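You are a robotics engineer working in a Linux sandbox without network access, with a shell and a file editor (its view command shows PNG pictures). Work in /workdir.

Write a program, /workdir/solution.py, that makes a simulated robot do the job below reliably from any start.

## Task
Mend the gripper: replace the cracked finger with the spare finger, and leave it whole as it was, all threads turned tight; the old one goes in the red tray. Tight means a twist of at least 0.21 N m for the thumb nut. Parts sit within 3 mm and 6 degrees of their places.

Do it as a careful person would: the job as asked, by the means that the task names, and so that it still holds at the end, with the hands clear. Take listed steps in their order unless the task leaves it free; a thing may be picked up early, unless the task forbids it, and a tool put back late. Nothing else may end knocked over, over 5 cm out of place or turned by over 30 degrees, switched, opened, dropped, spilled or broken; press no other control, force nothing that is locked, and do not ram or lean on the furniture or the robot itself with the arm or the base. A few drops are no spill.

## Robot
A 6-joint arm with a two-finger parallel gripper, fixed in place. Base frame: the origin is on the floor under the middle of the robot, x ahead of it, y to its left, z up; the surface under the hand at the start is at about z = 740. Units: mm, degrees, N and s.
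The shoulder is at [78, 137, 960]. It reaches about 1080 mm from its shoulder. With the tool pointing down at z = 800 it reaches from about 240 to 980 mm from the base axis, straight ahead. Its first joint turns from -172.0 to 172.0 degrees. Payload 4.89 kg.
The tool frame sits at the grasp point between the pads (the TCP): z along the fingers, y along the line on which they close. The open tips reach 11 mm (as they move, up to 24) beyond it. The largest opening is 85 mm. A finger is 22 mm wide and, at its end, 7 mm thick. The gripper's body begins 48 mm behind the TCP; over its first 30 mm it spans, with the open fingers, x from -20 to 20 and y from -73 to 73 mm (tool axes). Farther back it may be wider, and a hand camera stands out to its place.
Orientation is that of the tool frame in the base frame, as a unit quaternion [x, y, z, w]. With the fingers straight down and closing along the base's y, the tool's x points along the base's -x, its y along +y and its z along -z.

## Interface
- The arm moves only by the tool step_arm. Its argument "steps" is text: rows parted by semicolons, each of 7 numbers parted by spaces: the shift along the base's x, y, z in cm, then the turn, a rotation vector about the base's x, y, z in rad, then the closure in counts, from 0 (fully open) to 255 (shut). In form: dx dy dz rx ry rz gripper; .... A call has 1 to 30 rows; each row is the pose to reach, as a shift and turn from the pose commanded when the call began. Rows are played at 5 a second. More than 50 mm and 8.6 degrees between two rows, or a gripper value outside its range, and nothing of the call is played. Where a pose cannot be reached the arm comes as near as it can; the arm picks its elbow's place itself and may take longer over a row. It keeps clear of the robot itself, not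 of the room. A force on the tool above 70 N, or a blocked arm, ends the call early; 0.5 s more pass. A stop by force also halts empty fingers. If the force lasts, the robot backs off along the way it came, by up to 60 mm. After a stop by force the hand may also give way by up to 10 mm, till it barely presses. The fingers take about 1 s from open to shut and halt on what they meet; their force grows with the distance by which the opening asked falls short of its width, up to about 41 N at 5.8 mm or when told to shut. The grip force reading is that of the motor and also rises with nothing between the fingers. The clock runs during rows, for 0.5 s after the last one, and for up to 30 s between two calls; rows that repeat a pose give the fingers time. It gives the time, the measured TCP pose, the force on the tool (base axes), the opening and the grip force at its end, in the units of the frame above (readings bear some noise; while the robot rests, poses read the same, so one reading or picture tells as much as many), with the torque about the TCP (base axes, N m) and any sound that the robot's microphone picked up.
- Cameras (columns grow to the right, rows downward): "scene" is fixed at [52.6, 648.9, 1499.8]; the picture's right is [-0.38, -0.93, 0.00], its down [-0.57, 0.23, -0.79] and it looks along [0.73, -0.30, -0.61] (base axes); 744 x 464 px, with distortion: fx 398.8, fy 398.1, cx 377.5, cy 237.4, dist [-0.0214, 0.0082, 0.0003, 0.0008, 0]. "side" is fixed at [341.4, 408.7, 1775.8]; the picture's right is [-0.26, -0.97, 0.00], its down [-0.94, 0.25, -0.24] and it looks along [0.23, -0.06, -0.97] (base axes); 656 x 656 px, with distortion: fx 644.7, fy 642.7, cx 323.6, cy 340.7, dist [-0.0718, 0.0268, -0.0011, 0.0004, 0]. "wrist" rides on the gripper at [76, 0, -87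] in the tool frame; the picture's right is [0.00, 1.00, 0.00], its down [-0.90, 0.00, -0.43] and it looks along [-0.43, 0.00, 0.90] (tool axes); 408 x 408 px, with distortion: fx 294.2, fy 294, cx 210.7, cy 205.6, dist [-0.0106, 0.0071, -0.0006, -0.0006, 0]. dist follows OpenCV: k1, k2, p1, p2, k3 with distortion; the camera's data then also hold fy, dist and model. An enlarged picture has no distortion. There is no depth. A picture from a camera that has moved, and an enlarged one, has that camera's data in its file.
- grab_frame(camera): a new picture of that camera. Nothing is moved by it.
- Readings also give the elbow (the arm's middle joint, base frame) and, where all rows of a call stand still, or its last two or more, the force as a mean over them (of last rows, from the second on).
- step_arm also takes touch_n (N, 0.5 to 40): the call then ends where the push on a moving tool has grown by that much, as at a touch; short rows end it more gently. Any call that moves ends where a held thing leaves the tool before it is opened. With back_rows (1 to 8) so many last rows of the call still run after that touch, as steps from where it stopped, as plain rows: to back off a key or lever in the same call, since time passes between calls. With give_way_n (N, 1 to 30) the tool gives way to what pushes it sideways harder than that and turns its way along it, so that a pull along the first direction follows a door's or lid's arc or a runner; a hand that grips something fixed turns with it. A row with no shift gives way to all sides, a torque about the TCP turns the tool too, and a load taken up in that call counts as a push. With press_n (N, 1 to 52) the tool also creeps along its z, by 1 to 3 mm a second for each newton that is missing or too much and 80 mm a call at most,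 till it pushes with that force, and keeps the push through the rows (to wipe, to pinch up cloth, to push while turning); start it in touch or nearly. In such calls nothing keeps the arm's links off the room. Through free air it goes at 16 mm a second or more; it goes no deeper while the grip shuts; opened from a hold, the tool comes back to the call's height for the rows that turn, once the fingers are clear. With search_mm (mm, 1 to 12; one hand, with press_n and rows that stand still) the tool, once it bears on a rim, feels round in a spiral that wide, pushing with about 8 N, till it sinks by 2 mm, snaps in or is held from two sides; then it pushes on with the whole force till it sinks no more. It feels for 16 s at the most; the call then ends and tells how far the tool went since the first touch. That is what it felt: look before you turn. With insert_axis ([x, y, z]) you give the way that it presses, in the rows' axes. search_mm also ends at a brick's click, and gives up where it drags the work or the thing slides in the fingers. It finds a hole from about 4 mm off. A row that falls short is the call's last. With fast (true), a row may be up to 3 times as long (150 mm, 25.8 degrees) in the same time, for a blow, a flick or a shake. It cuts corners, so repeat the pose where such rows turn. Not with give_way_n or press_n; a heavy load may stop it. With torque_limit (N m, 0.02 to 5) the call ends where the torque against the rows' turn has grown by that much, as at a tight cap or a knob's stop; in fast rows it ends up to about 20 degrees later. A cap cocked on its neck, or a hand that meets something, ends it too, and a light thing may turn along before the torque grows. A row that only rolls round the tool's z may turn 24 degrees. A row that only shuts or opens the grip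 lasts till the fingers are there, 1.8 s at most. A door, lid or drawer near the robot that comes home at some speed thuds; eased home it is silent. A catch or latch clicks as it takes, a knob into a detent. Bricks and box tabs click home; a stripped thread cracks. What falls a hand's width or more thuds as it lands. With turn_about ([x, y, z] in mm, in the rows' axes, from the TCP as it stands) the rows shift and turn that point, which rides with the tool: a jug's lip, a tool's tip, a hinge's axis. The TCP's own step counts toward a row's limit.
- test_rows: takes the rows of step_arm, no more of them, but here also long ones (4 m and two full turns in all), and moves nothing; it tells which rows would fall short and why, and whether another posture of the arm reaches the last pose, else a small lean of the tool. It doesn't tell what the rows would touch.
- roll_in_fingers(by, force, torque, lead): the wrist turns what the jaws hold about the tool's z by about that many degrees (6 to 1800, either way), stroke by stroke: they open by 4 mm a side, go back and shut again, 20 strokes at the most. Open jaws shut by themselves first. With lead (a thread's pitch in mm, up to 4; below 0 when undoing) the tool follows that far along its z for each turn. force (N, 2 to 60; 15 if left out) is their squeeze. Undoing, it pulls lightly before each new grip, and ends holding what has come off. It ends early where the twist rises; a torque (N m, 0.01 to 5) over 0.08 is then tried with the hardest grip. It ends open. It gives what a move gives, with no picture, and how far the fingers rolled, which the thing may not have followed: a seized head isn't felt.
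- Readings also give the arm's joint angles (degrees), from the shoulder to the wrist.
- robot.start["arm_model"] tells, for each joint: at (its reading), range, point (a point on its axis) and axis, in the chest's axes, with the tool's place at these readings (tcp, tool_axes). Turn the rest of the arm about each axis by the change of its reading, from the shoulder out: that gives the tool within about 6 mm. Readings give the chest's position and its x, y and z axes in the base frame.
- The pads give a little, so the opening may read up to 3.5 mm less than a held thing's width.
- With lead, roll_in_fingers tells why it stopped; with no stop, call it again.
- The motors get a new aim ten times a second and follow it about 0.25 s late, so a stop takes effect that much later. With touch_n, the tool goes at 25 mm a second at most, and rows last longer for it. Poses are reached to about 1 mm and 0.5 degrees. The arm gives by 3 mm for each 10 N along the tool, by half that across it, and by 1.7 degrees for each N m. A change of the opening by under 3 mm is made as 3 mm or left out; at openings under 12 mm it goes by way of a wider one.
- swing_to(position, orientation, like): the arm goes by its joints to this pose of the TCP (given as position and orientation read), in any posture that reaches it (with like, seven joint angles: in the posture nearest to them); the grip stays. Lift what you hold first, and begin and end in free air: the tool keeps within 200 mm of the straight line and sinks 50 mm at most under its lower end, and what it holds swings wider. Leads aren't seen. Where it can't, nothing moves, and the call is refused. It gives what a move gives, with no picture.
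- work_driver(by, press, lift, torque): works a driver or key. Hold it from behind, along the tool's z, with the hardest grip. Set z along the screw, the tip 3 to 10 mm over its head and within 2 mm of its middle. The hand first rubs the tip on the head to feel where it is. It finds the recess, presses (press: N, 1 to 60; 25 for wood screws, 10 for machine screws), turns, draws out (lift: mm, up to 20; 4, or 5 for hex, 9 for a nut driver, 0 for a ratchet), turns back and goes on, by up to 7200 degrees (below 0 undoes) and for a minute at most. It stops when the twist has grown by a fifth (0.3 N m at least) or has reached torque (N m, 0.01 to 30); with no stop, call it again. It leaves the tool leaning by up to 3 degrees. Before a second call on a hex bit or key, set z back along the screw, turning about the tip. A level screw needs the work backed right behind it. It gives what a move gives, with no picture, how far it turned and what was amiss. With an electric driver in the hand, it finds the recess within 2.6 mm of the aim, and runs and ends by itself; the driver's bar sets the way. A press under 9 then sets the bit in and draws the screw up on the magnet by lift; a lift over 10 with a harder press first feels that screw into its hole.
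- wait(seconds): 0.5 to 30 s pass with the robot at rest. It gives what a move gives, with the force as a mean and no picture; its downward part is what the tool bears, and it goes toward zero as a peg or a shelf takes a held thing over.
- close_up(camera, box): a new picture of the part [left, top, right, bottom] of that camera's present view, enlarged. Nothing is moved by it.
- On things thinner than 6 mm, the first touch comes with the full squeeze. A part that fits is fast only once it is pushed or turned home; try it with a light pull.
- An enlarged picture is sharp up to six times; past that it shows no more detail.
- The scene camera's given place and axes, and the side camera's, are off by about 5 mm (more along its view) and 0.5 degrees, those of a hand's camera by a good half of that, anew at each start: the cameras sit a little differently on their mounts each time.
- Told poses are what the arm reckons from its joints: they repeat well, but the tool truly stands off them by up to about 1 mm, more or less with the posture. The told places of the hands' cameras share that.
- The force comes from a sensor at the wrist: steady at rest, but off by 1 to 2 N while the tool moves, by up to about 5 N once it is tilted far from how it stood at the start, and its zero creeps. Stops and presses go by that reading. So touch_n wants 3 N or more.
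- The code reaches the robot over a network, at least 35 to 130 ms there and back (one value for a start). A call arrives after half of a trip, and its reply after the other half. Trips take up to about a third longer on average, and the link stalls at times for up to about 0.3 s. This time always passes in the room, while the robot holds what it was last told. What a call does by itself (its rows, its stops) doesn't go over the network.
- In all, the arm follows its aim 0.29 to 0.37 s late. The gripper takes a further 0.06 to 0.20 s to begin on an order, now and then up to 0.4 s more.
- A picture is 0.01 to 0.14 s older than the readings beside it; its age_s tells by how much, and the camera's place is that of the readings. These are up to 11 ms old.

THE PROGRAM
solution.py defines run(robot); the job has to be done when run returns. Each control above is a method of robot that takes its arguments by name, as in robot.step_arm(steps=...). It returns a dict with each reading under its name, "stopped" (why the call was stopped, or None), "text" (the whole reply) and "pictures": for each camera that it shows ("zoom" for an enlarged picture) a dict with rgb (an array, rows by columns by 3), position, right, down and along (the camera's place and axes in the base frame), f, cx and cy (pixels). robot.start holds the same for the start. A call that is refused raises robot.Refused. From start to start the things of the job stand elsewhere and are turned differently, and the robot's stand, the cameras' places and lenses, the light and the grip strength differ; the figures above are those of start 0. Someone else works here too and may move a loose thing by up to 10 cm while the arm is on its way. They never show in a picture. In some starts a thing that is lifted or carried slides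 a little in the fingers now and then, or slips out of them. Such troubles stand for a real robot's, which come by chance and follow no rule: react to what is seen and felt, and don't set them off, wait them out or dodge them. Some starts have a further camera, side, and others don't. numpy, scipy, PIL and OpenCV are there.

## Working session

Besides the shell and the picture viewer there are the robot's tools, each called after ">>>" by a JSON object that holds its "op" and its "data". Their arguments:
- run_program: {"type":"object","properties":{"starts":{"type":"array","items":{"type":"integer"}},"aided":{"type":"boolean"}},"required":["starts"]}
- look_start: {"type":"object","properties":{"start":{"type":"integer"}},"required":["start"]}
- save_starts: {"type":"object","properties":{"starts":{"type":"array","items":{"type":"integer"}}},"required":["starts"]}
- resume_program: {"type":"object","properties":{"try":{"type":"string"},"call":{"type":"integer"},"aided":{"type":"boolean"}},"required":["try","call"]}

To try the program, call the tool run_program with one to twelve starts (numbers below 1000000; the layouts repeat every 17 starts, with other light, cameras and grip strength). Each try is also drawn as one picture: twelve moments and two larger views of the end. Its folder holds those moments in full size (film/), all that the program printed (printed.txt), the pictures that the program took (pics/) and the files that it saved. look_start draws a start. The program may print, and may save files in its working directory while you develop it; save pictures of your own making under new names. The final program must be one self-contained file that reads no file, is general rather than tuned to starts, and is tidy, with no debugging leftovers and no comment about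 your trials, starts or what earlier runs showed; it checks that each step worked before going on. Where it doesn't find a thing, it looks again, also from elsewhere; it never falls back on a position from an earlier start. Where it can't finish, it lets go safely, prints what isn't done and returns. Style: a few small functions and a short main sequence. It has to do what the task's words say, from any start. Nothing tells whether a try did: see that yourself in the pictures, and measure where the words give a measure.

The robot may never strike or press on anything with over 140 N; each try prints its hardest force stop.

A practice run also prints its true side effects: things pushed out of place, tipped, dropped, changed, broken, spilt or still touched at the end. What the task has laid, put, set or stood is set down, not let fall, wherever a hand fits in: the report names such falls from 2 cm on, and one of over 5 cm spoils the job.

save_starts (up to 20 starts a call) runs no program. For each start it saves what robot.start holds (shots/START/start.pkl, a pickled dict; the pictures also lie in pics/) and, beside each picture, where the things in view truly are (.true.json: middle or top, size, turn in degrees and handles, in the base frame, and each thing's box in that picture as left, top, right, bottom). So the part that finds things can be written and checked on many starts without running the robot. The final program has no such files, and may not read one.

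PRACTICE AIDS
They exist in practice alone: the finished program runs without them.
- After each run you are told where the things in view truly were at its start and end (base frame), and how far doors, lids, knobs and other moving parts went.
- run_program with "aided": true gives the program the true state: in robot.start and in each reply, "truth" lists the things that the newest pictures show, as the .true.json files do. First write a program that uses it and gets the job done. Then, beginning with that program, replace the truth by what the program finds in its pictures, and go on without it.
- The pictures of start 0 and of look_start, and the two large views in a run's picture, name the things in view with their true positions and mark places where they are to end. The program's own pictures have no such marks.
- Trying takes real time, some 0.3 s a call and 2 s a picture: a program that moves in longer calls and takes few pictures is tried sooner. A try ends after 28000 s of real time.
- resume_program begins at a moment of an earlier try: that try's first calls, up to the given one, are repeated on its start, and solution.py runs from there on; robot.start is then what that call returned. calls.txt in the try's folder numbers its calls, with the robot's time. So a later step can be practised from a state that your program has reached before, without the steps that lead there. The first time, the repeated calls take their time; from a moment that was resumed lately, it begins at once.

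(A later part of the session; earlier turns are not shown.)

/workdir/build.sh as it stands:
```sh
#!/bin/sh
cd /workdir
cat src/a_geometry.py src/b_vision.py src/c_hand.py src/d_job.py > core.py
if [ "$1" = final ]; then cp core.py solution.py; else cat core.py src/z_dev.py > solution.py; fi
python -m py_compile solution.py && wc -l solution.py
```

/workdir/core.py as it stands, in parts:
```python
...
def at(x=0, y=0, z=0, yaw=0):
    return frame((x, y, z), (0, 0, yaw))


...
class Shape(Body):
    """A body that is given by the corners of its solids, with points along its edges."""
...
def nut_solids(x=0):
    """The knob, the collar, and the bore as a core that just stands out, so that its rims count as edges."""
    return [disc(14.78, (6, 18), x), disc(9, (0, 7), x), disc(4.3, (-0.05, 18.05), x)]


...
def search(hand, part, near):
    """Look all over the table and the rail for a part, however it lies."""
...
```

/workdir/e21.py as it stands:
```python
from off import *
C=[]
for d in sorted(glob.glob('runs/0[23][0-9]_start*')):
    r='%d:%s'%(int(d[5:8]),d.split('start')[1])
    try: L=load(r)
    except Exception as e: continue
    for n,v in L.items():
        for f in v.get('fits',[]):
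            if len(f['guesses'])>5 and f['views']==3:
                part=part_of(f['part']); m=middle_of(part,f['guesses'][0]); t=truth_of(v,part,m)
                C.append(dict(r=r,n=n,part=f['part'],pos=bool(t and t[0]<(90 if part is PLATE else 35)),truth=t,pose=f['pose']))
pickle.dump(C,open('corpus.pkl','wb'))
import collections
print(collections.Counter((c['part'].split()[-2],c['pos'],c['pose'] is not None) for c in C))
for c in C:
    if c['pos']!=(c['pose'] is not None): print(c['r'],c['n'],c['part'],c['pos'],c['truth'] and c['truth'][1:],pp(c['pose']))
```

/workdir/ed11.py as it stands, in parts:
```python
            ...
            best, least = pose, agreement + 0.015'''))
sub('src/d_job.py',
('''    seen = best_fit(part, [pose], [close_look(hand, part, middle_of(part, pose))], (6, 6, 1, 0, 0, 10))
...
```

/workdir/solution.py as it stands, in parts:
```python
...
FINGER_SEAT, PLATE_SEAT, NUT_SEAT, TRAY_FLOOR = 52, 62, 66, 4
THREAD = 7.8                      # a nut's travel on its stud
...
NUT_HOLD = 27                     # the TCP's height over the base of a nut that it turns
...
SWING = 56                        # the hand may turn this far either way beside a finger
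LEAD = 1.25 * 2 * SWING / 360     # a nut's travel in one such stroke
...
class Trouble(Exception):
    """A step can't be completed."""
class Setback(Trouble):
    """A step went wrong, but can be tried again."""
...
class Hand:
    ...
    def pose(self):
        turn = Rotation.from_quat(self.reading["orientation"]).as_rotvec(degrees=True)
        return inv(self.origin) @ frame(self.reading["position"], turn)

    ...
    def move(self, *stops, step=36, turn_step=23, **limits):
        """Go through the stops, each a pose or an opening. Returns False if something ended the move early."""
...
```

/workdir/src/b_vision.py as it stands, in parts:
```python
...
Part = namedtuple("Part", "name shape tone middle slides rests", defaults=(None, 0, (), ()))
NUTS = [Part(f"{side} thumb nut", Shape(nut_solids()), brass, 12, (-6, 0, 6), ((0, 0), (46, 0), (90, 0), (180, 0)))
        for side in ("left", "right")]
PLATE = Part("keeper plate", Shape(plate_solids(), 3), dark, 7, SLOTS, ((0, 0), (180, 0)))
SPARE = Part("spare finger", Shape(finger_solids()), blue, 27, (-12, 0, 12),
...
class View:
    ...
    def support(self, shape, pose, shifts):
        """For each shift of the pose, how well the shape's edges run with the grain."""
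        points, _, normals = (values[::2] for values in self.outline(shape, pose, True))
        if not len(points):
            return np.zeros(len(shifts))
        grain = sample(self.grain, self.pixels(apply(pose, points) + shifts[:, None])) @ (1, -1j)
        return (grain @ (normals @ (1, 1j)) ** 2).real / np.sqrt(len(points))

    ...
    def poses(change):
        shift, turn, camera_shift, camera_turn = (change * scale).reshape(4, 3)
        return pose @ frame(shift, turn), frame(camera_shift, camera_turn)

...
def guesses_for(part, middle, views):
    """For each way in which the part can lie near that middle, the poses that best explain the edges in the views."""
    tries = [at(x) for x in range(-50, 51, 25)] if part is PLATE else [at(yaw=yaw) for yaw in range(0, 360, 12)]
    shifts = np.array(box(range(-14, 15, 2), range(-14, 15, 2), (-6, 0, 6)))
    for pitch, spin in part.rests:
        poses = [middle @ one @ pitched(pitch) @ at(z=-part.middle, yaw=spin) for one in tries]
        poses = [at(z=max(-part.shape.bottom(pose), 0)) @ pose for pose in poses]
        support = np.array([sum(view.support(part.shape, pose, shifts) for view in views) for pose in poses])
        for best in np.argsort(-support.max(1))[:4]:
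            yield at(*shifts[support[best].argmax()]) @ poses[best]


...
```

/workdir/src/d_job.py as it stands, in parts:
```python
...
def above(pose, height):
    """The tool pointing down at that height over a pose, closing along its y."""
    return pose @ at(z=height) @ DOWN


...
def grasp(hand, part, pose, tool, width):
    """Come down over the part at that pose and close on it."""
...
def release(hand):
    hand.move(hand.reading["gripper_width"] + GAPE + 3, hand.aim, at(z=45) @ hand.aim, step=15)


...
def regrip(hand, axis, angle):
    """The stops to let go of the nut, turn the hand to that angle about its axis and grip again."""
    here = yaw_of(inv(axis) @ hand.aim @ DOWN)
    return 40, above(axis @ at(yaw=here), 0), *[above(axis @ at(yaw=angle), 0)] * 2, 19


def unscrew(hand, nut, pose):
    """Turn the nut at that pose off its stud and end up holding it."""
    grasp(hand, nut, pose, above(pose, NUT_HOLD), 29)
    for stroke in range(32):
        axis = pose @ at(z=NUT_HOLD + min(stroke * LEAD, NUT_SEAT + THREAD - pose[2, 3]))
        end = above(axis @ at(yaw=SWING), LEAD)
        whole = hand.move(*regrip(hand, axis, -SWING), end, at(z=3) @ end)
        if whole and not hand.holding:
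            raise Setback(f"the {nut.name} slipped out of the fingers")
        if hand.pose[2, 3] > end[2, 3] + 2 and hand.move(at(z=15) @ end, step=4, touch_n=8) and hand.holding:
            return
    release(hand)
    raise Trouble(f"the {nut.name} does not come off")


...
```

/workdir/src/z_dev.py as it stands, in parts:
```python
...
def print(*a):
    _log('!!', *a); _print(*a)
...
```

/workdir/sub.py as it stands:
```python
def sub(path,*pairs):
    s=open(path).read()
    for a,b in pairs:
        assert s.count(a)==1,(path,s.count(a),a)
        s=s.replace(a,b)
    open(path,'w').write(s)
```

```bash
cd /workdir && cat rs.sh; cat > ed12.py <<'EOF'
from sub import sub
sub('src/b_vision.py',
('''    """For each way in which the part can lie near that middle, the poses that best explain the edges in the views."""
''','''    """For each way in which the part can lie near that middle, five unlike poses that explain the edges seen."""
'''),
('''        for best in np.argsort(-support.max(1))[:4]:
            yield at(*shifts[support[best].argmax()]) @ poses[best]
''','''        for alike in np.array_split(range(len(poses)), 5):
            best = max(alike, key=lambda k: support[k].max())
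            yield at(*shifts[support[best].argmax()]) @ poses[best]
'''),
('''NUTS = [Part(f"{side} thumb nut", Shape(nut_solids()), brass, 12, (-6, 0, 6), ((0, 0), (46, 0), (90, 0), (180, 0)))
        for side in ("left", "right")]
''','''NUTS = [Part(f"{side} thumb nut", Shape(nut_solids()), brass, 12, (-6, 0, 6),
             ((0, 0), (46, 0), (90, 0), (134, 0), (180, 0))) for side in ("left", "right")]
'''))
EOF
python ed12.py && ./build.sh && python e21.py | tail -30
```

```text
#!/bin/sh
# rs.sh RUNDIR CALL LOST 'statements'
./build.sh && cat >> solution.py <<F
def _run(r):
    hand = _restore(r, '$1', $2, $3)
    $4
F
python -m py_compile solution.py
1262 solution.py
30:1 325 finger no. 1 False None [-150.08 -120.93 13.40 | yaw 162.59 zx 17.22 zy 71.08]
30:12 179 cracked finger True (array([-115.13,  -70.1 ,   22.  ]), 88, np.float64(22.045286639411472)) None
30:14 406 finger no. 5 False None [94.92 -290.36 0.22 | yaw 0.09 zx -0.08 zy 0.15]
30:14 433 finger no. 5 False None [-9.86 -149.37 -0.32 | yaw 91.30 zx 0.02 zy 0.02]
30:15 179 cracked finger True (array([-109.08,   55.57,   34.  ]), 35, np.float64(-154.9638989876579)) None
30:15 229 cracked finger True (array([-109.08,   55.57,   34.  ]), 35, np.float64(-154.9638989876579)) None
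30:15 272 cracked finger True (array([-109.08,   55.57,   34.  ]), 35, np.float64(-154.9638989876579)) None
30:7 280 finger no. 5 False None [185.14 -135.54 14.01 | yaw -146.01 zx -33.68 zy 55.34]
30:7 336 finger no. 5 False None [184.94 -135.49 14.03 | yaw -145.91 zx -33.73 zy 55.27]
30:7 362 finger no. 5 False None [-26.19 -150.09 14.08 | yaw 90.81 zx 82.43 zy 0.91]
30:7 389 finger no. 5 False None [-25.93 -149.61 14.97 | yaw -84.90 zx -80.36 zy -4.98]
30:7 416 finger no. 5 False None [-25.06 -150.35 14.24 | yaw 90.00 zx 82.53 zy 0.12]
30:7 442 finger no. 5 False None [-2.12 -149.59 0.34 | yaw 90.05 zx 0.12 zy -0.09]
30:7 506 finger no. 5 False None [-0.51 -168.58 0.34 | yaw -179.64 zx 0.05 zy 0.07]
31:14 490 finger no. 5 False None [128.25 74.66 13.53 | yaw 1.58 zx 1.57 zy -82.12]
31:14 546 finger no. 5 False None [128.57 74.87 13.15 | yaw 1.88 zx 1.84 zy -82.29]
31:14 573 finger no. 5 False None [-27.13 -149.89 13.69 | yaw 89.91 zx 81.91 zy -0.12]
31:14 632 finger no. 5 False None [-11.04 -151.19 13.22 | yaw 92.24 zx 82.25 zy 2.22]
31:14 659 finger no. 5 False None [-196.44 -149.83 -0.03 | yaw -90.06 zx 0.01 zy 0.01]
31:14 733 finger no. 5 False None [-191.34 -153.00 -0.19 | yaw 179.56 zx 0.09 zy -0.05]
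33:0 488 finger no. 2 False None [-65.03 -1.56 54.90 | yaw 179.90 zx -0.04 zy 13.68]
33:0 515 finger no. 2 False None [0.74 -120.65 0.71 | yaw -90.28 zx 0.02 zy 0.02]
33:0 565 finger no. 2 False None [-0.60 -119.64 0.55 | yaw -0.31 zx -0.06 zy -0.05]
33:10 121 left thumb nut False None [0.74 -150.49 18.31 | yaw -74.20 zx -0.11 zy 0.15]
33:11 157 left thumb nut True (array([  -9.24, -126.39,   14.  ]), 90, np.float64(2.0388748302449358)) None
33:11 172 left thumb nut True (array([  -9.24, -126.39,   14.  ]), 90, np.float64(2.0388748302449358)) None
33:11 187 left thumb nut True (array([  -9.24, -126.39,   14.  ]), 90, np.float64(2.0388748302449358)) None
33:11 202 left thumb nut True (array([  -9.24, -126.39,   14.  ]), 90, np.float64(2.0388748302449358)) None
33:13 215 right thumb nut True (array([149.87,  -1.95,   9.  ]), 180, np.float64(-1.9697603410256193)) None
33:13 245 right thumb nut True (array([149.87,  -1.95,   9.  ]), 180, np.float64(-1.9697603410256193)) None
```

```bash
cd /workdir && (timeout 560 python e23.py nut 0 1 > t_nut.txt 2>&1 &) ; timeout 560 python e23.py spare,cracked,no. 0 3 > t_fin.txt 2>&1; sleep 5; wc -l t_nut.txt t_fin.txt; python - <<'EOF'
import re
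for f in ('t_nut.txt','t_fin.txt'):
    for l in open(f):
        m=re.search(r'agree (\S+) old (\S+) rank \d+ d (\S+)',l)
        if not m or abs(float(m[1])-float(m[2]))>0.04 or float(m[3])>1.5: print(l.strip())
EOF
```

```text
  29 t_nut.txt
  23 t_fin.txt
  52 total
22:12 102 thumb agree 0.90 old -1.00 rank 0 d -1.0 tilt 1 old -1 0 13.8s
22:4 58 spare agree 0.80 old 0.64 rank 0 d 0.8 tilt 0 old 1 0 11.7s
26:11 329 cracked agree 0.85 old -1.00 rank 1 d -1.0 tilt 0 old -1 0 15.7s
```

```bash
cd /workdir && pkill -f e23.py; OMP_NUM_THREADS=1 OPENBLAS_NUM_THREADS=1 timeout 570 python e23.py nut 0 1 33:11 33:5 33:13 33:10 33:8 33:0 33:15
```

```text
33:0 95 thumb agree 0.94 old 0.94 rank 0 d 0.0 tilt 0 old 0 0 6.1s
33:0 158 thumb agree 0.94 old 0.92 rank 0 d 0.0 tilt 0 old 0 0 4.6s
33:10 95 thumb agree 0.91 old 0.91 rank 20 d 0.0 tilt 180 old 180 180 5.0s
33:10 121 thumb agree 0.85 old 0.86 rank 20 d 0.0 tilt 180 old 180 None 4.2s
33:10 148 thumb agree 0.99 old 0.99 rank 10 d 0.0 tilt 90 old 90 90 5.9s
33:10 175 thumb agree 0.95 old 0.94 rank 0 d 0.0 tilt 0 old 0 0 4.8s
33:10 238 thumb agree 0.94 old 0.92 rank 0 d 0.0 tilt 0 old 0 0 4.6s
33:11 95 thumb agree 0.83 old 0.82 rank 0 d 0.1 tilt 0 old 0 0 4.5s
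33:11 126 thumb agree 0.90 old 0.89 rank 0 d 0.0 tilt 0 old 0 0 4.7s
33:11 157 thumb agree 0.87 old -1.00 rank 17 d -1.0 tilt 90 old -1 90 4.5s
33:11 172 thumb agree 0.90 old -1.00 rank 12 d -1.0 tilt 90 old -1 90 4.7s
33:11 187 thumb agree 0.82 old -1.00 rank 12 d -1.0 tilt 89 old -1 90 4.7s
33:11 202 thumb agree 0.86 old -1.00 rank 12 d -1.0 tilt 89 old -1 90 5.4s
33:13 118 thumb agree 0.88 old 0.88 rank 10 d 0.0 tilt 90 old 90 90 6.4s
33:13 145 thumb agree 0.92 old 0.92 rank 0 d 0.0 tilt 0 old 0 0 4.9s
33:13 215 thumb agree 0.16 old -1.00 rank 0 d -1.0 tilt 179 old -1 180 2.5s
33:13 245 thumb agree 0.16 old -1.00 rank 0 d -1.0 tilt 180 old -1 180 2.3s
33:15 95 thumb agree 0.91 old 0.91 rank 0 d 0.0 tilt 0 old 0 0 5.5s
33:15 158 thumb agree 0.94 old 0.92 rank 0 d 0.0 tilt 0 old 0 0 4.7s
33:5 95 thumb agree 0.92 old 0.91 rank 12 d 0.0 tilt 90 old 90 90 5.0s
33:5 124 thumb agree 0.95 old 0.94 rank 0 d 0.0 tilt 0 old 0 0 4.8s
33:5 154 thumb agree 0.94 old 0.93 rank 0 d 0.0 tilt 0 old 0 0 5.3s
33:5 217 thumb agree 0.90 old 0.75 rank 17 d 0.1 tilt 129 old 51 129 6.6s
33:5 245 thumb agree 0.90 old 0.76 rank 15 d 0.1 tilt 128 old 52 128 6.4s
33:5 274 thumb agree 0.93 old 0.93 rank 10 d 0.0 tilt 90 old 90 90 4.8s
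33:5 303 thumb agree 0.85 old 0.84 rank 14 d 0.0 tilt 90 old 90 90 4.4s
33:5 332 thumb agree 0.93 old 0.93 rank 10 d 0.0 tilt 90 old 90 90 4.4s
33:5 361 thumb agree 0.92 old 0.93 rank 14 d 0.0 tilt 90 old 90 90 4.6s
33:8 94 thumb agree 0.94 old 0.94 rank 0 d 0.0 tilt 0 old 0 0 4.6s
33:8 124 thumb agree 0.93 old 0.93 rank 0 d 0.0 tilt 0 old 0 0 6.8s
33:8 186 thumb agree 0.93 old 0.93 rank 0 d 0.0 tilt 0 old 0 0 4.5s
33:8 214 thumb agree 0.93 old 0.92 rank 0 d 0.0 tilt 0 old 0 0 4.3s
```

```bash
cd /workdir && cat > ed13.py <<'EOF'
from sub import sub
sub('src/d_job.py',
('''    """Turn the nut at that pose off its stud and end up holding it."""
    grasp(hand, nut, pose, above(pose, NUT_HOLD), 29)
    for stroke in range(32):
        axis = pose @ at(z=NUT_HOLD + min(stroke * LEAD, NUT_SEAT + THREAD - pose[2, 3]))
        end = above(axis @ at(yaw=SWING), LEAD)
        whole = hand.move(*regrip(hand, axis, -SWING), end, at(z=3) @ end)
        if whole and not hand.holding:
            raise Setback(f"the {nut.name} slipped out of the fingers")
        if hand.pose[2, 3] > end[2, 3] + 2 and hand.move(at(z=15) @ end, step=4, touch_n=8) and hand.holding:
            return
    release(hand)
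    raise Trouble(f"the {nut.name} does not come off")
''','''    """Turn the nut at that pose off its stud, pulling lightly, and end up holding it."""
    grasp(hand, nut, pose, above(pose, NUT_HOLD), 29)
    thread = NUT_SEAT + THREAD - pose[2, 3]
    for travel in np.arange(0, thread + 10 * LEAD, LEAD):
        axis = pose @ at(z=NUT_HOLD + min(travel, thread))
        start, end = above(axis @ at(yaw=-SWING), 3), above(axis @ at(yaw=SWING), 3 + LEAD)
        if hand.move(*regrip(hand, axis, -SWING), start, end) and not hand.holding:
            raise Setback(f"the {nut.name} slipped out of the fingers")
        may_be_free = travel + 2 * LEAD > thread or hand.pose[2, 3] > end[2, 3] - 1
        if may_be_free and hand.move(at(z=12) @ end, step=2, touch_n=6) and hand.holding:
            return
    release(hand)
    raise Setback(f"the {nut.name} does not come off")
'''))
EOF
python ed13.py && ./rs.sh 033_start3 110 "NUTS[0]" "hand.opening = 19; release(hand); find_parking(hand); insist(hand, take_off, NUTS[0]); insist(hand, take_off, NUTS[1])"; tail -4 solution.py
```

```text
1263 solution.py
        _pk.dump(_VIEWS, open('views.pkl', 'wb')); _pk.dump([r.start] + _CALLS, open('calls.pkl', 'wb')); print('calls', r.n, 'sim', _H[0].reading['time_s'], 'real %.0f' % (_tm.time() - _T0))
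def _run(r):
    hand = _restore(r, '033_start3', 110, NUTS[0])
    hand.opening = 19; release(hand); find_parking(hand); insist(hand, take_off, NUTS[0]); insist(hand, take_off, NUTS[1])
```

>>> {"op": "resume_program", "data": {"try": "033_start3", "call": 110, "aided": true}}

```text
start 3: the program ran to its end; ended at 867 s after 186 calls; force stops 0; side effects: none; picture: runs/034_start3/film.png
truly, at the start (base frame, mm): blue finger middle [640.0, 580.0, 820.0], turned -90.0 degrees; blue finger middle [640.0, 515.0, 820.0], turned -90.0 degrees; blue finger middle [640.0, 450.0, 820.0], turned -90.0 degrees; spare finger middle [569.0, 235.0, 772.0], turned -98.0 degrees; blue finger middle [640.0, 320.0, 820.0], turned -90.0 degrees; keeper plate middle [640.0, 450.0, 809.0], turned -90.0 degrees; thumb nut middle [640.0, 628.0, 815.0], turned -90.0 degrees; thumb nut middle [640.0, 272.0, 815.0], turned -90.0 degrees; cracked finger middle [640.0, 385.0, 820.0], turned -90.0 degrees; red tray top [610.0, 722.0, 744.0], turned 87.0 degrees; green tray middle [569.0, 235.0, 750.0], turned -98.0 degrees
truly, at the end (base frame, mm): blue finger middle [640.0, 580.0, 820.0], turned -90.0 degrees; blue finger middle [640.0, 515.0, 820.0], turned -90.0 degrees; blue finger middle [640.0, 450.0, 820.0], turned -90.0 degrees; spare finger middle [569.0, 235.0, 772.0], turned -98.0 degrees; blue finger middle [640.0, 320.0, 820.0], turned -90.0 degrees; keeper plate middle [640.0, 450.0, 809.0], turned -90.0 degrees; thumb nut middle [532.0, 561.0, 749.0], turned -68.0 degrees; thumb nut middle [473.0, 341.0, 749.0], turned -67.0 degrees; cracked finger middle [640.0, 385.0, 820.0], turned -90.0 degrees; red tray top [610.0, 727.0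, 744.0], turned 84.0 degrees; green tray middle [569.0, 235.0, 750.0], turned -98.0 degrees; leaflet middle [857.0, 457.0, 873.0], turned -96.0 degrees; red tray middle [610.0, 727.0, 750.0], turned 84.0 degrees
Setback: the left thumb nut did not get to its place.
Setback: the left thumb nut slipped out of the fingers.
calls 186 sim 866.8 real 861
```

```bash
cd /workdir && grep -v "travel/move\|grab_frame\|survey\|find_parking\|^    \[\|close_up" runs/034_start3/log.txt | cut -c1-250
```

```text
1 t335 run/release/move r6  [-178.86 0.19 149.00 | yaw -123.83 zx -0.03 zy -0.11] F[-0.3, 0.2, 0.1] M[-0.06, -0.03, 0.03] w42.9 g0  
>> take_off ['left thumb nut'] real 314
>> search ['left thumb nut', ''] real 314
    fit left thumb nut [-178.04 0.06 73.42 | yaw 113.22 zx 0.06 zy 0.10] tilt 0 agree [0.98 0.92 0.98] (8.1s) truth centre [-177.96    0.29   82.  ] yaw 78 tilt 0 z [73. 91.]
<< search [-178.04 0.06 73.42 | yaw 113.22 zx 0.06 zy 0.10]
    trays ['[-272.24 -29.50 0.00 | yaw 176.53 zx 0.00 zy 0.00]', '[213.91 -69.35 0.00 | yaw 172.23 zx 0.00 zy 0.00]']
>> grasp ['left thumb nut', '[-178.00 0.00 73.42 | yaw 180.00 zx 0.00 zy 0.00]', '[-178.00 0.00 100.42 | yaw -0.00 zx 0.00 zy 0.00]', ''] real 353
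25 t399 unscrew/grasp/move r1  [-176.46 1.99 155.30 | yaw 179.83 zx -0.32 zy 0.32] F[-0.1, 0.0, 0.5] M[-0.02, -0.01, 0.04] w41.4 g0  
27 t401 grasp/align/move r2  [-177.46 0.79 150.00 | yaw 179.83 zx 0.32 zy -0.16] F[-0.1, -0.2, 0.7] M[-0.01, 0.0, 0.04] w41.4 g0  
28 t402 grasp/align/move r2  [-178.16 -0.31 149.90 | yaw -179.60 zx -0.16 zy -0.16] F[0.2, 0.1, 0.5] M[-0.05, 0.05, 0.04] w41.4 g0  
29 t405 unscrew/grasp/move r9 {'touch_n': 8} [-178.56 -0.11 99.90 | yaw -179.60 zx -0.32 zy -0.16] F[0.5, -0.2, 0.5] M[0.01, 0.07, 0.05] w41.4 g0  
30 t407 unscrew/grasp/move r2  [-178.56 0.29 100.10 | yaw -179.60 zx -0.16 zy -0.32] F[1.9, 0.0, 0.6] M[-0.02, 0.01, 0.08] w29.3 g41  
<< grasp [0.00 -0.00 27.00 | yaw 0.00 zx -0.00 zy -0.00]
31 t412 fetch/unscrew/move r13  [-178.56 -0.61 104.00 | yaw -123.83 zx -0.18 zy -0.19] F[0.3, 0.0, -0.6] M[-0.01, 0.05, 0.04] w28.1 g35  
32 t414 fetch/unscrew/move r7 {'touch_n': 6} [-178.26 -0.71 115.10 | yaw -123.83 zx -0.18 zy -0.19] F[0.4, 0.0, -1.0] M[-0.02, 0.07, 0.03] w28.1 g44  
33 t419 set_down/carry/move r22  [-177.37 -48.31 110.90 | yaw -123.83 zx -0.18 zy -0.19] F[-0.1, -0.3, -0.1] M[0.03, 0.0, 0.04] w16.7 g0 STOP stopped in row 7: the held thing left the tool; the commanded pose is now the measured one 
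!! Setback: the left thumb nut did not get to its place.
>> take_off ['left thumb nut'] real 402
>> search ['left thumb nut', ''] real 402
    fit left thumb nut [-198.56 -86.27 6.27 | yaw -108.41 zx -5.91 zy -46.37] tilt 47 agree [0.94 0.98 0.95] (6.8s) truth centre [-198.97  -92.71   12.  ] yaw -67 tilt 47 z [-8. 33.]
<< search [-198.56 -86.27 6.27 | yaw -108.41 zx -5.91 zy -46.37]
    trays ['[-277.36 -29.15 0.00 | yaw 173.93 zx 0.00 zy 0.00]', '[214.16 -68.88 0.00 | yaw 171.87 zx 0.00 zy 0.00]']
>> turn_up ['left thumb nut', '[-198.56 -86.27 6.27 | yaw -108.41 zx -5.91 zy -46.37]', 'plain False w29 [-199.80 -94.95 25.98 | yaw 171.91 zx 0.00 zy 0.00]'] real 441
>> grasp ['left thumb nut', '[-198.56 -86.27 6.27 | yaw -108.41 zx -5.91 zy -46.37]', '[-199.80 -94.95 25.98 | yaw -8.09 zx -0.00 zy -0.00]', ''] real 441
57 t482 turn_up/grasp/move r1  [-201.37 -93.41 150.50 | yaw 179.99 zx 0.24 zy 0.24] F[-0.2, 0.2, 0.3] M[-0.05, -0.02, 0.03] w41.4 g0  
59 t484 grasp/align/move r2  [-200.07 -95.41 150.40 | yaw 171.97 zx -0.31 zy 0.18] F[0.3, 0.1, 0.2] M[-0.03, 0.06, 0.04] w42.2 g0  
60 t486 grasp/align/move r2  [-199.17 -94.71 149.10 | yaw 171.97 zx 0.30 zy -0.35] F[-0.4, 0.1, 0.5] M[-0.04, -0.04, 0.03] w42.2 g0  
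61 t491 turn_up/grasp/move r22 {'touch_n': 8} [-199.17 -94.71 25.30 | yaw 171.97 zx 0.30 zy -0.35] F[0.0, 0.3, 0.7] M[-0.08, 0.0, 0.04] w42.2 g0  
62 t493 turn_up/grasp/move r2  [-199.17 -94.71 25.30 | yaw 171.97 zx 0.30 zy -0.35] F[0.2, 0.5, 0.5] M[-0.08, 0.04, 0.04] w28.1 g36  
<< grasp [0.00 -8.77 19.71 | yaw -79.68 zx -0.00 zy -46.98]
63 t500 turn_up/carry/move r18  [0.32 -150.23 53.80 | yaw -90.12 zx 0.00 zy 0.11] F[-0.2, 0.7, -0.5] M[-0.11, 0.0, 0.03] w28.1 g36  
64 t502 set_down/carry/move r3  [0.12 -150.23 53.80 | yaw -90.24 zx 0.00 zy 0.11] F[-0.2, 0.8, -0.7] M[-0.13, 0.0, 0.03] w28.1 g36  
>> lower ['[-8.77 -150.00 6.69 | yaw -10.32 zx 46.98 zy -0.00]', ''] real 469
65 t503 lower/align/move r2  [0.22 -150.13 54.50 | yaw -89.66 zx 0.46 zy 0.23] F[-0.5, 0.4, -0.2] M[-0.07, -0.06, 0.04] w28.1 g36  
66 t504 lower/align/move r2  [0.12 -150.23 54.20 | yaw -90.24 zx 0.00 zy 0.11] F[-0.2, 0.3, -0.1] M[-0.06, -0.01, 0.03] w28.1 g36  
67 t507 set_down/lower/move r15 {'touch_n': 5} [-0.18 -149.63 25.20 | yaw -90.24 zx 0.00 zy 0.11] F[0.0, 0.5, 0.9] M[-0.1, 0.03, 0.04] w28.1 g36 STOP stopped in row 14: the force on the tool changed by as much as was asked; the commanded pose now lie
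<< lower -1.1940757285853643
68 t510 set_down/release/move r6  [0.22 -150.33 70.20 | yaw -90.24 zx 0.00 zy 0.11] F[-0.1, -0.1, -0.1] M[-0.03, 0.0, 0.03] w44.1 g0  
<< turn_up None
>> search ['left thumb nut', ''] real 476
    fit left thumb nut [-8.74 -149.92 6.78 | yaw 2.78 zx 47.23 zy -0.24] tilt 47 agree [0.9  0.89 0.88] (5.6s) truth centre [  -1.98 -149.73   12.  ] yaw 31 tilt 47 z [-8. 33.]
<< search [-8.74 -149.92 6.78 | yaw 2.78 zx 47.23 zy -0.24]
    trays ['[-276.04 -28.33 0.00 | yaw 173.66 zx 0.00 zy 0.00]', '[213.33 -70.34 0.00 | yaw 171.63 zx 0.00 zy 0.00]']
>> turn_up ['left thumb nut', '[-8.74 -149.92 6.78 | yaw 2.78 zx 47.23 zy -0.24]', 'plain True w30 [5.57 -150.00 28.73 | yaw 179.67 zx 30.00 zy -0.16]'] real 517
>> grasp ['left thumb nut', '[-8.74 -149.92 6.78 | yaw 2.78 zx 47.23 zy -0.24]', '[7.82 -150.01 30.82 | yaw -0.33 zx -30.00 zy 0.16]', ''] real 517
84 t557 turn_up/grasp/move r1  [-0.58 -150.53 150.00 | yaw 179.99 zx -0.08 zy 0.24] F[0.0, 0.5, 0.8] M[-0.09, 0.02, 0.03] w42.2 g0  
86 t560 grasp/align/move r2  [30.12 -150.13 150.50 | yaw 179.55 zx 29.84 zy -0.44] F[1.0, 0.2, -0.1] M[-0.02, 0.09, 0.08] w42.2 g0  
87 t561 grasp/align/move r2  [31.12 -149.83 149.30 | yaw 179.61 zx 30.41 zy -0.34] F[0.3, 0.2, -0.5] M[0.01, 0.01, 0.04] w42.2 g0  
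88 t567 turn_up/grasp/move r22 {'touch_n': 8} [8.02 -149.83 30.70 | yaw 179.64 zx 30.33 zy -0.42] F[0.9, 0.0, -0.4] M[0.04, 0.06, 0.09] w42.2 g0  
89 t569 turn_up/grasp/move r2  [8.12 -149.83 30.60 | yaw 179.64 zx 30.33 zy -0.42] F[0.6, -0.1, 0.0] M[0.03, 0.01, 0.06] w27.7 g43  
<< grasp [-2.33 0.00 29.10 | yaw 177.79 zx -17.23 zy -0.00]
90 t570 turn_up/carry/move r3  [8.22 -150.03 58.50 | yaw 179.83 zx 30.41 zy 0.21] F[0.5, -0.2, -1.7] M[0.1, 0.02, 0.04] w27.7 g42  
91 t573 set_down/carry/move r7  [-6.48 -150.33 58.20 | yaw 179.81 zx -17.17 zy -0.05] F[0.4, 0.3, -0.5] M[-0.06, 0.09, 0.01] w27.7 g43  
>> lower ['[0.00 -150.00 0.05 | yaw 2.11 zx -0.00 zy -0.00]', ''] real 544
92 t574 lower/align/move r2  [-6.28 -149.33 57.80 | yaw -179.70 zx -17.08 zy -0.21] F[0.1, 0.4, 0.2] M[-0.05, 0.04, 0.03] w27.7 g43  
93 t576 lower/align/move r2  [-6.18 -150.33 58.70 | yaw 179.90 zx -17.08 zy 0.51] F[-0.1, 0.2, -0.4] M[-0.05, 0.02, 0.04] w27.7 g43  
94 t579 set_down/lower/move r16 {'touch_n': 5} [-6.08 -150.23 28.90 | yaw 179.89 zx -17.16 zy 0.43] F[0.0, 0.2, 1.5] M[0.03, 0.0, 0.05] w27.7 g44 STOP stopped in row 15: the force on the tool changed by as much as was asked; the commanded pose now li
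<< lower 0.3695600053233399
95 t581 set_down/release/move r6  [-5.68 -150.73 74.20 | yaw 179.89 zx -17.00 zy 0.43] F[0.1, 0.1, 0.9] M[-0.01, 0.04, 0.02] w42.9 g0  
<< turn_up None
>> search ['left thumb nut', ''] real 553
    fit left thumb nut [0.45 -150.38 0.18 | yaw -143.28 zx 0.03 zy -0.09] tilt 0 agree [0.96 0.9  0.96] (5.1s) truth centre [   1.02 -150.73    9.  ] yaw 23 tilt 0 z [ 0. 18.]
<< search [0.45 -150.38 0.18 | yaw -143.28 zx 0.03 zy -0.09]
    trays ['[-276.22 -28.24 0.00 | yaw 173.05 zx 0.00 zy 0.00]', '[214.54 -70.22 0.00 | yaw 171.87 zx 0.00 zy 0.00]']
>> grasp ['left thumb nut', '[0.45 -150.38 0.18 | yaw -173.28 zx 0.03 zy -0.09]', '[0.46 -150.42 26.48 | yaw 6.72 zx -0.03 zy 0.09]', ''] real 589
111 t623 fetch/grasp/move r1  [1.92 -150.53 150.00 | yaw 179.99 zx 0.16 zy -0.00] F[0.1, 0.1, 0.4] M[-0.05, 0.02, 0.04] w43.3 g0  
113 t626 grasp/align/move r2  [0.02 -150.73 150.10 | yaw -173.20 zx 0.16 zy 0.01] F[0.1, 0.1, -0.2] M[-0.03, 0.01, 0.03] w43.3 g0  
114 t627 grasp/align/move r2  [1.02 -150.63 150.00 | yaw -173.20 zx -0.46 zy -0.51] F[0.3, 0.4, 0.2] M[-0.07, 0.05, 0.02] w43.3 g0  
115 t632 fetch/grasp/move r22 {'touch_n': 8} [0.42 -150.03 26.70 | yaw -173.20 zx -0.46 zy -0.51] F[-0.2, 0.1, 0.8] M[-0.04, 0.0, 0.04] w43.3 g0  
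116 t634 fetch/grasp/move r2  [0.52 -150.03 26.80 | yaw -173.68 zx -0.46 zy -0.51] F[0.0, -0.1, 0.9] M[-0.01, 0.03, 0.05] w27.7 g43  
<< grasp [0.00 0.01 26.30 | yaw -0.00 zx -0.00 zy 0.00]
117 t639 set_down/carry/move r12  [-109.68 -165.72 54.50 | yaw 179.67 zx -0.33 zy -0.32] F[0.2, 0.0, -0.5] M[-0.02, 0.02, 0.03] w27.7 g43  
>> lower ['[-110.00 -166.00 0.00 | yaw 180.00 zx 0.00 zy 0.00]', ''] real 615
118 t640 lower/align/move r2  [-109.58 -165.62 54.20 | yaw -179.84 zx -0.32 zy 0.16] F[-0.4, 0.1, -0.3] M[-0.04, -0.05, 0.03] w27.7 g42  
119 t642 lower/align/move r2  [-110.38 -167.02 54.10 | yaw -179.84 zx 0.16 zy 0.16] F[-0.4, 0.2, -0.1] M[-0.06, -0.06, 0.02] w27.7 g43  
120 t644 set_down/lower/move r15 {'touch_n': 5} [-110.58 -165.92 42.00 | yaw -179.84 zx 0.24 zy 0.08] F[-0.2, -0.1, 0.5] M[-0.02, -0.01, 0.03] w20.5 g1 STOP stopped in row 8: the force on the tool changed by as much as was asked; the commanded pose n
!! Setback: the left thumb nut slipped out of the fingers.
>> take_off ['left thumb nut'] real 634
>> search ['left thumb nut', ''] real 634
    fit left thumb nut [-113.11 -167.62 -0.17 | yaw -124.07 zx -0.21 zy -0.14] tilt 0 agree [0.96 0.93 0.96] (7.4s) truth centre [-112.98 -167.72    9.  ] yaw 22 tilt 0 z [ 0. 18.]
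<< search [-113.11 -167.62 -0.17 | yaw -124.07 zx -0.21 zy -0.14]
    trays ['[-275.90 -29.64 0.00 | yaw 173.48 zx 0.00 zy 0.00]', '[215.12 -70.52 0.00 | yaw 171.47 zx 0.00 zy 0.00]']
>> grasp ['left thumb nut', '[-113.11 -167.62 -0.17 | yaw 175.93 zx -0.21 zy -0.14]', '[-113.20 -167.68 26.17 | yaw -4.07 zx 0.21 zy 0.14]', ''] real 674
144 t707 fetch/grasp/move r1  [-112.18 -169.02 148.90 | yaw 179.99 zx 0.08 zy -0.08] F[-0.1, -0.1, 0.2] M[-0.01, -0.01, 0.05] w42.2 g0  
146 t710 grasp/align/move r2  [-113.58 -167.82 150.10 | yaw 175.78 zx -0.33 zy -0.15] F[-0.5, 0.3, 0.2] M[-0.07, -0.06, 0.02] w42.2 g0  
147 t711 grasp/align/move r2  [-112.58 -167.72 150.30 | yaw 175.78 zx 0.16 zy -0.01] F[-0.7, -0.2, 0.6] M[0.02, -0.1, 0.04] w42.2 g0  
148 t717 fetch/grasp/move r22 {'touch_n': 8} [-112.98 -167.42 26.00 | yaw 175.78 zx 0.16 zy -0.01] F[-0.4, 0.0, 0.4] M[-0.01, -0.06, 0.05] w42.2 g0  
149 t719 fetch/grasp/move r2  [-112.98 -167.42 26.20 | yaw 175.78 zx 0.16 zy -0.01] F[-0.5, -0.2, 0.8] M[0.0, -0.08, 0.04] w27.7 g43  
<< grasp [-0.01 0.01 26.34 | yaw 0.00 zx 0.00 zy -0.00]
150 t722 set_down/carry/move r6  [-109.17 -107.82 54.30 | yaw 179.83 zx 0.16 zy -0.00] F[0.0, -0.1, -0.3] M[-0.01, 0.0, 0.02] w27.7 g43  
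>> lower ['[-110.00 -108.00 0.00 | yaw 180.00 zx 0.00 zy 0.00]', ''] real 693
151 t723 lower/align/move r2  [-110.17 -107.82 53.90 | yaw -179.60 zx 0.16 zy 0.00] F[0.0, 0.3, -0.2] M[-0.05, 0.0, 0.04] w27.7 g42  
152 t724 lower/align/move r2  [-110.27 -108.22 55.00 | yaw 179.83 zx 0.16 zy -0.00] F[-0.7, 0.0, -0.3] M[-0.02, -0.09, 0.04] w27.7 g43  
153 t727 set_down/lower/move r15 {'touch_n': 5} [-110.37 -108.12 26.00 | yaw 179.83 zx 0.16 zy -0.00] F[-0.6, 0.2, 0.6] M[-0.06, -0.06, 0.04] w27.7 g43 STOP stopped in row 15: the force on the tool changed by as much as was asked; the commanded pose 
<< lower -0.3391411213202389
154 t729 set_down/release/move r6  [-110.37 -108.52 70.50 | yaw 179.83 zx 0.24 zy -0.08] F[-0.3, -0.2, -0.2] M[0.01, -0.04, 0.04] w42.9 g0  
<< take_off None
>> take_off ['right thumb nut'] real 702
>> grasp ['right thumb nut', '[178.00 0.00 66.00 | yaw 180.00 zx 0.00 zy 0.00]', '[178.00 0.00 93.00 | yaw -0.00 zx 0.00 zy 0.00]', ''] real 702
155 t730 unscrew/grasp/move r1  [-110.37 -108.52 70.30 | yaw 179.83 zx 0.16 zy -0.00] F[-0.1, -0.3, 0.2] M[0.02, -0.02, 0.03] w42.9 g0  
157 t736 grasp/align/move r2  [177.54 -0.35 149.90 | yaw -179.60 zx -0.08 zy -0.08] F[-0.6, 0.2, 0.5] M[-0.05, -0.08, 0.03] w42.9 g0  
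158 t737 grasp/align/move r2  [178.24 0.95 149.80 | yaw 179.83 zx -0.08 zy -0.08] F[-0.1, -0.1, 0.1] M[-0.01, -0.01, 0.04] w42.9 g0  
159 t740 unscrew/grasp/move r11 {'touch_n': 8} [178.44 0.55 93.00 | yaw 179.83 zx -0.08 zy -0.08] F[-0.2, 0.3, 0.9] M[-0.05, -0.04, 0.04] w42.9 g0  
160 t742 unscrew/grasp/move r2  [178.34 0.25 93.00 | yaw 179.83 zx -0.16 zy 0.00] F[-1.1, 0.3, 0.9] M[-0.05, -0.03, 0.02] w30.0 g44  
<< grasp [0.00 -0.00 27.00 | yaw -0.00 zx 0.00 zy -0.00]
161 t746 fetch/unscrew/move r13  [178.04 0.45 93.70 | yaw -124.20 zx 0.08 zy -0.14] F[0.0, 0.1, -8.7] M[-0.06, -0.02, 0.01] w29.3 g41  
162 t753 fetch/unscrew/move r15  [178.24 0.75 93.30 | yaw -124.34 zx 0.19 zy -0.18] F[0.5, -0.3, -9.0] M[0.07, -0.04, 0.03] w27.7 g43  
163 t758 fetch/unscrew/move r15  [177.94 0.45 94.20 | yaw -124.20 zx 0.11 zy -0.03] F[-0.5, 0.1, -9.1] M[-0.06, -0.09, 0.02] w30.0 g44  
164 t763 fetch/unscrew/move r15  [178.14 0.25 95.00 | yaw -124.20 zx 0.19 zy -0.18] F[0.1, -0.5, -8.6] M[0.02, -0.01, 0.03] w27.7 g36  
165 t769 fetch/unscrew/move r15  [177.74 -0.15 95.10 | yaw -124.45 zx -0.14 zy -0.08] F[1.2, 4.2, -6.2] M[-0.04, -0.05, 0.02] w30.0 g43  
166 t774 fetch/unscrew/move r15  [178.14 0.45 94.90 | yaw -124.30 zx -0.03 zy -0.11] F[-0.2, -0.3, -9.2] M[0.01, -0.03, 0.01] w27.7 g35  
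167 t779 fetch/unscrew/move r15  [177.84 -0.25 95.80 | yaw -124.30 zx -0.08 zy 0.14] F[2.0, 4.5, -6.6] M[-0.1, 0.21, 0.02] w30.0 g43  
168 t785 fetch/unscrew/move r15  [178.04 0.35 96.20 | yaw -124.30 zx 0.07 zy 0.22] F[-0.1, -0.2, -8.5] M[0.01, -0.01, 0.03] w27.7 g36  
169 t790 fetch/unscrew/move r15  [178.04 0.25 96.60 | yaw -124.30 zx 0.18 zy 0.19] F[0.5, 0.6, -8.6] M[-0.03, 0.01, 0.0] w30.0 g42  
170 t796 fetch/unscrew/move r15  [178.24 0.45 96.50 | yaw -124.20 zx 0.03 zy 0.11] F[0.1, 0.3, -8.5] M[-0.06, -0.03, 0.0] w27.7 g35  
171 t801 fetch/unscrew/move r15  [177.84 -0.15 97.70 | yaw -124.20 zx 0.14 zy 0.08] F[1.4, 3.7, -5.7] M[-0.05, -0.08, 0.0] w30.0 g43  
172 t806 fetch/unscrew/move r15  [178.04 0.55 98.10 | yaw -124.19 zx -0.25 zy -0.04] F[-0.4, -0.2, -8.6] M[0.01, -0.02, 0.01] w27.7 g36  
173 t812 fetch/unscrew/move r15  [177.84 0.05 98.10 | yaw -124.20 zx -0.07 zy -0.22] F[0.6, 3.3, -6.1] M[-0.01, -0.1, 0.01] w30.0 g43  
174 t817 fetch/unscrew/move r15  [178.04 0.65 98.80 | yaw -123.98 zx -0.07 zy -0.22] F[0.2, 0.0, -8.6] M[0.0, 0.01, 0.01] w27.7 g36  
175 t822 fetch/unscrew/move r15  [177.84 -0.05 99.10 | yaw -124.30 zx 0.07 zy 0.22] F[1.7, 3.7, -6.4] M[-0.01, -0.06, -0.01] w30.0 g44  
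176 t827 fetch/unscrew/move r15  [178.04 0.15 99.40 | yaw -124.09 zx 0.07 zy 0.22] F[0.8, 3.1, -8.1] M[-0.02, -0.07, 0.0] w27.7 g35  
177 t832 fetch/unscrew/move r15  [177.84 0.15 100.00 | yaw -124.30 zx -0.08 zy 0.14] F[-0.1, -0.7, -8.7] M[0.08, -0.06, 0.01] w30.0 g43  
178 t838 fetch/unscrew/move r15  [177.74 0.05 100.50 | yaw -124.09 zx -0.08 zy 0.14] F[0.0, 0.6, -8.4] M[0.0, -0.04, 0.0] w27.7 g35  
179 t843 fetch/unscrew/move r15  [177.94 -0.15 100.30 | yaw -124.30 zx 0.03 zy 0.11] F[-0.1, 1.0, -8.3] M[-0.08, -0.09, -0.01] w30.0 g43  
180 t849 fetch/unscrew/move r15  [178.04 0.35 103.70 | yaw -124.20 zx 0.14 zy 0.08] F[-0.4, 0.2, -0.2] M[-0.04, -0.05, 0.04] w27.7 g36  
181 t851 fetch/unscrew/move r7 {'touch_n': 6} [177.94 0.45 115.90 | yaw -124.30 zx 0.14 zy 0.08] F[-0.2, 0.1, -0.9] M[-0.03, -0.02, 0.03] w27.7 g36  
182 t859 set_down/carry/move r21  [110.42 -165.54 55.10 | yaw 179.83 zx 0.08 zy -0.08] F[-0.3, -0.7, -0.7] M[0.08, -0.04, 0.04] w27.7 g37  
>> lower ['[110.00 -166.00 0.00 | yaw 180.00 zx 0.00 zy 0.00]', ''] real 854
183 t860 lower/align/move r2  [110.52 -165.54 55.00 | yaw 179.99 zx 0.08 zy -0.08] F[-0.3, -0.6, -0.9] M[0.05, -0.04, 0.04] w27.7 g36  
184 t861 lower/align/move r2  [109.52 -166.44 55.50 | yaw 179.99 zx 0.00 zy 0.32] F[0.2, -0.3, -0.2] M[0.01, 0.04, 0.05] w27.7 g37  
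185 t864 set_down/lower/move r15 {'touch_n': 5} [109.52 -166.54 27.20 | yaw 179.99 zx 0.00 zy 0.32] F[-0.7, -0.3, 0.9] M[-0.02, -0.05, 0.05] w27.7 g36 STOP stopped in row 14: the force on the tool changed by as much as was asked; the commanded pose n
<< lower 0.20000000000003837
186 t867 set_down/release/move r6  [109.72 -166.54 72.30 | yaw 179.99 zx 0.00 zy 0.32] F[-0.4, -0.1, 0.0] M[-0.01, -0.03, 0.03] w42.9 g0  
<< take_off None
!! calls 186 sim 866.8 real 861
```

```bash
cd /workdir && ./build.sh
```

```text
1263 solution.py
```

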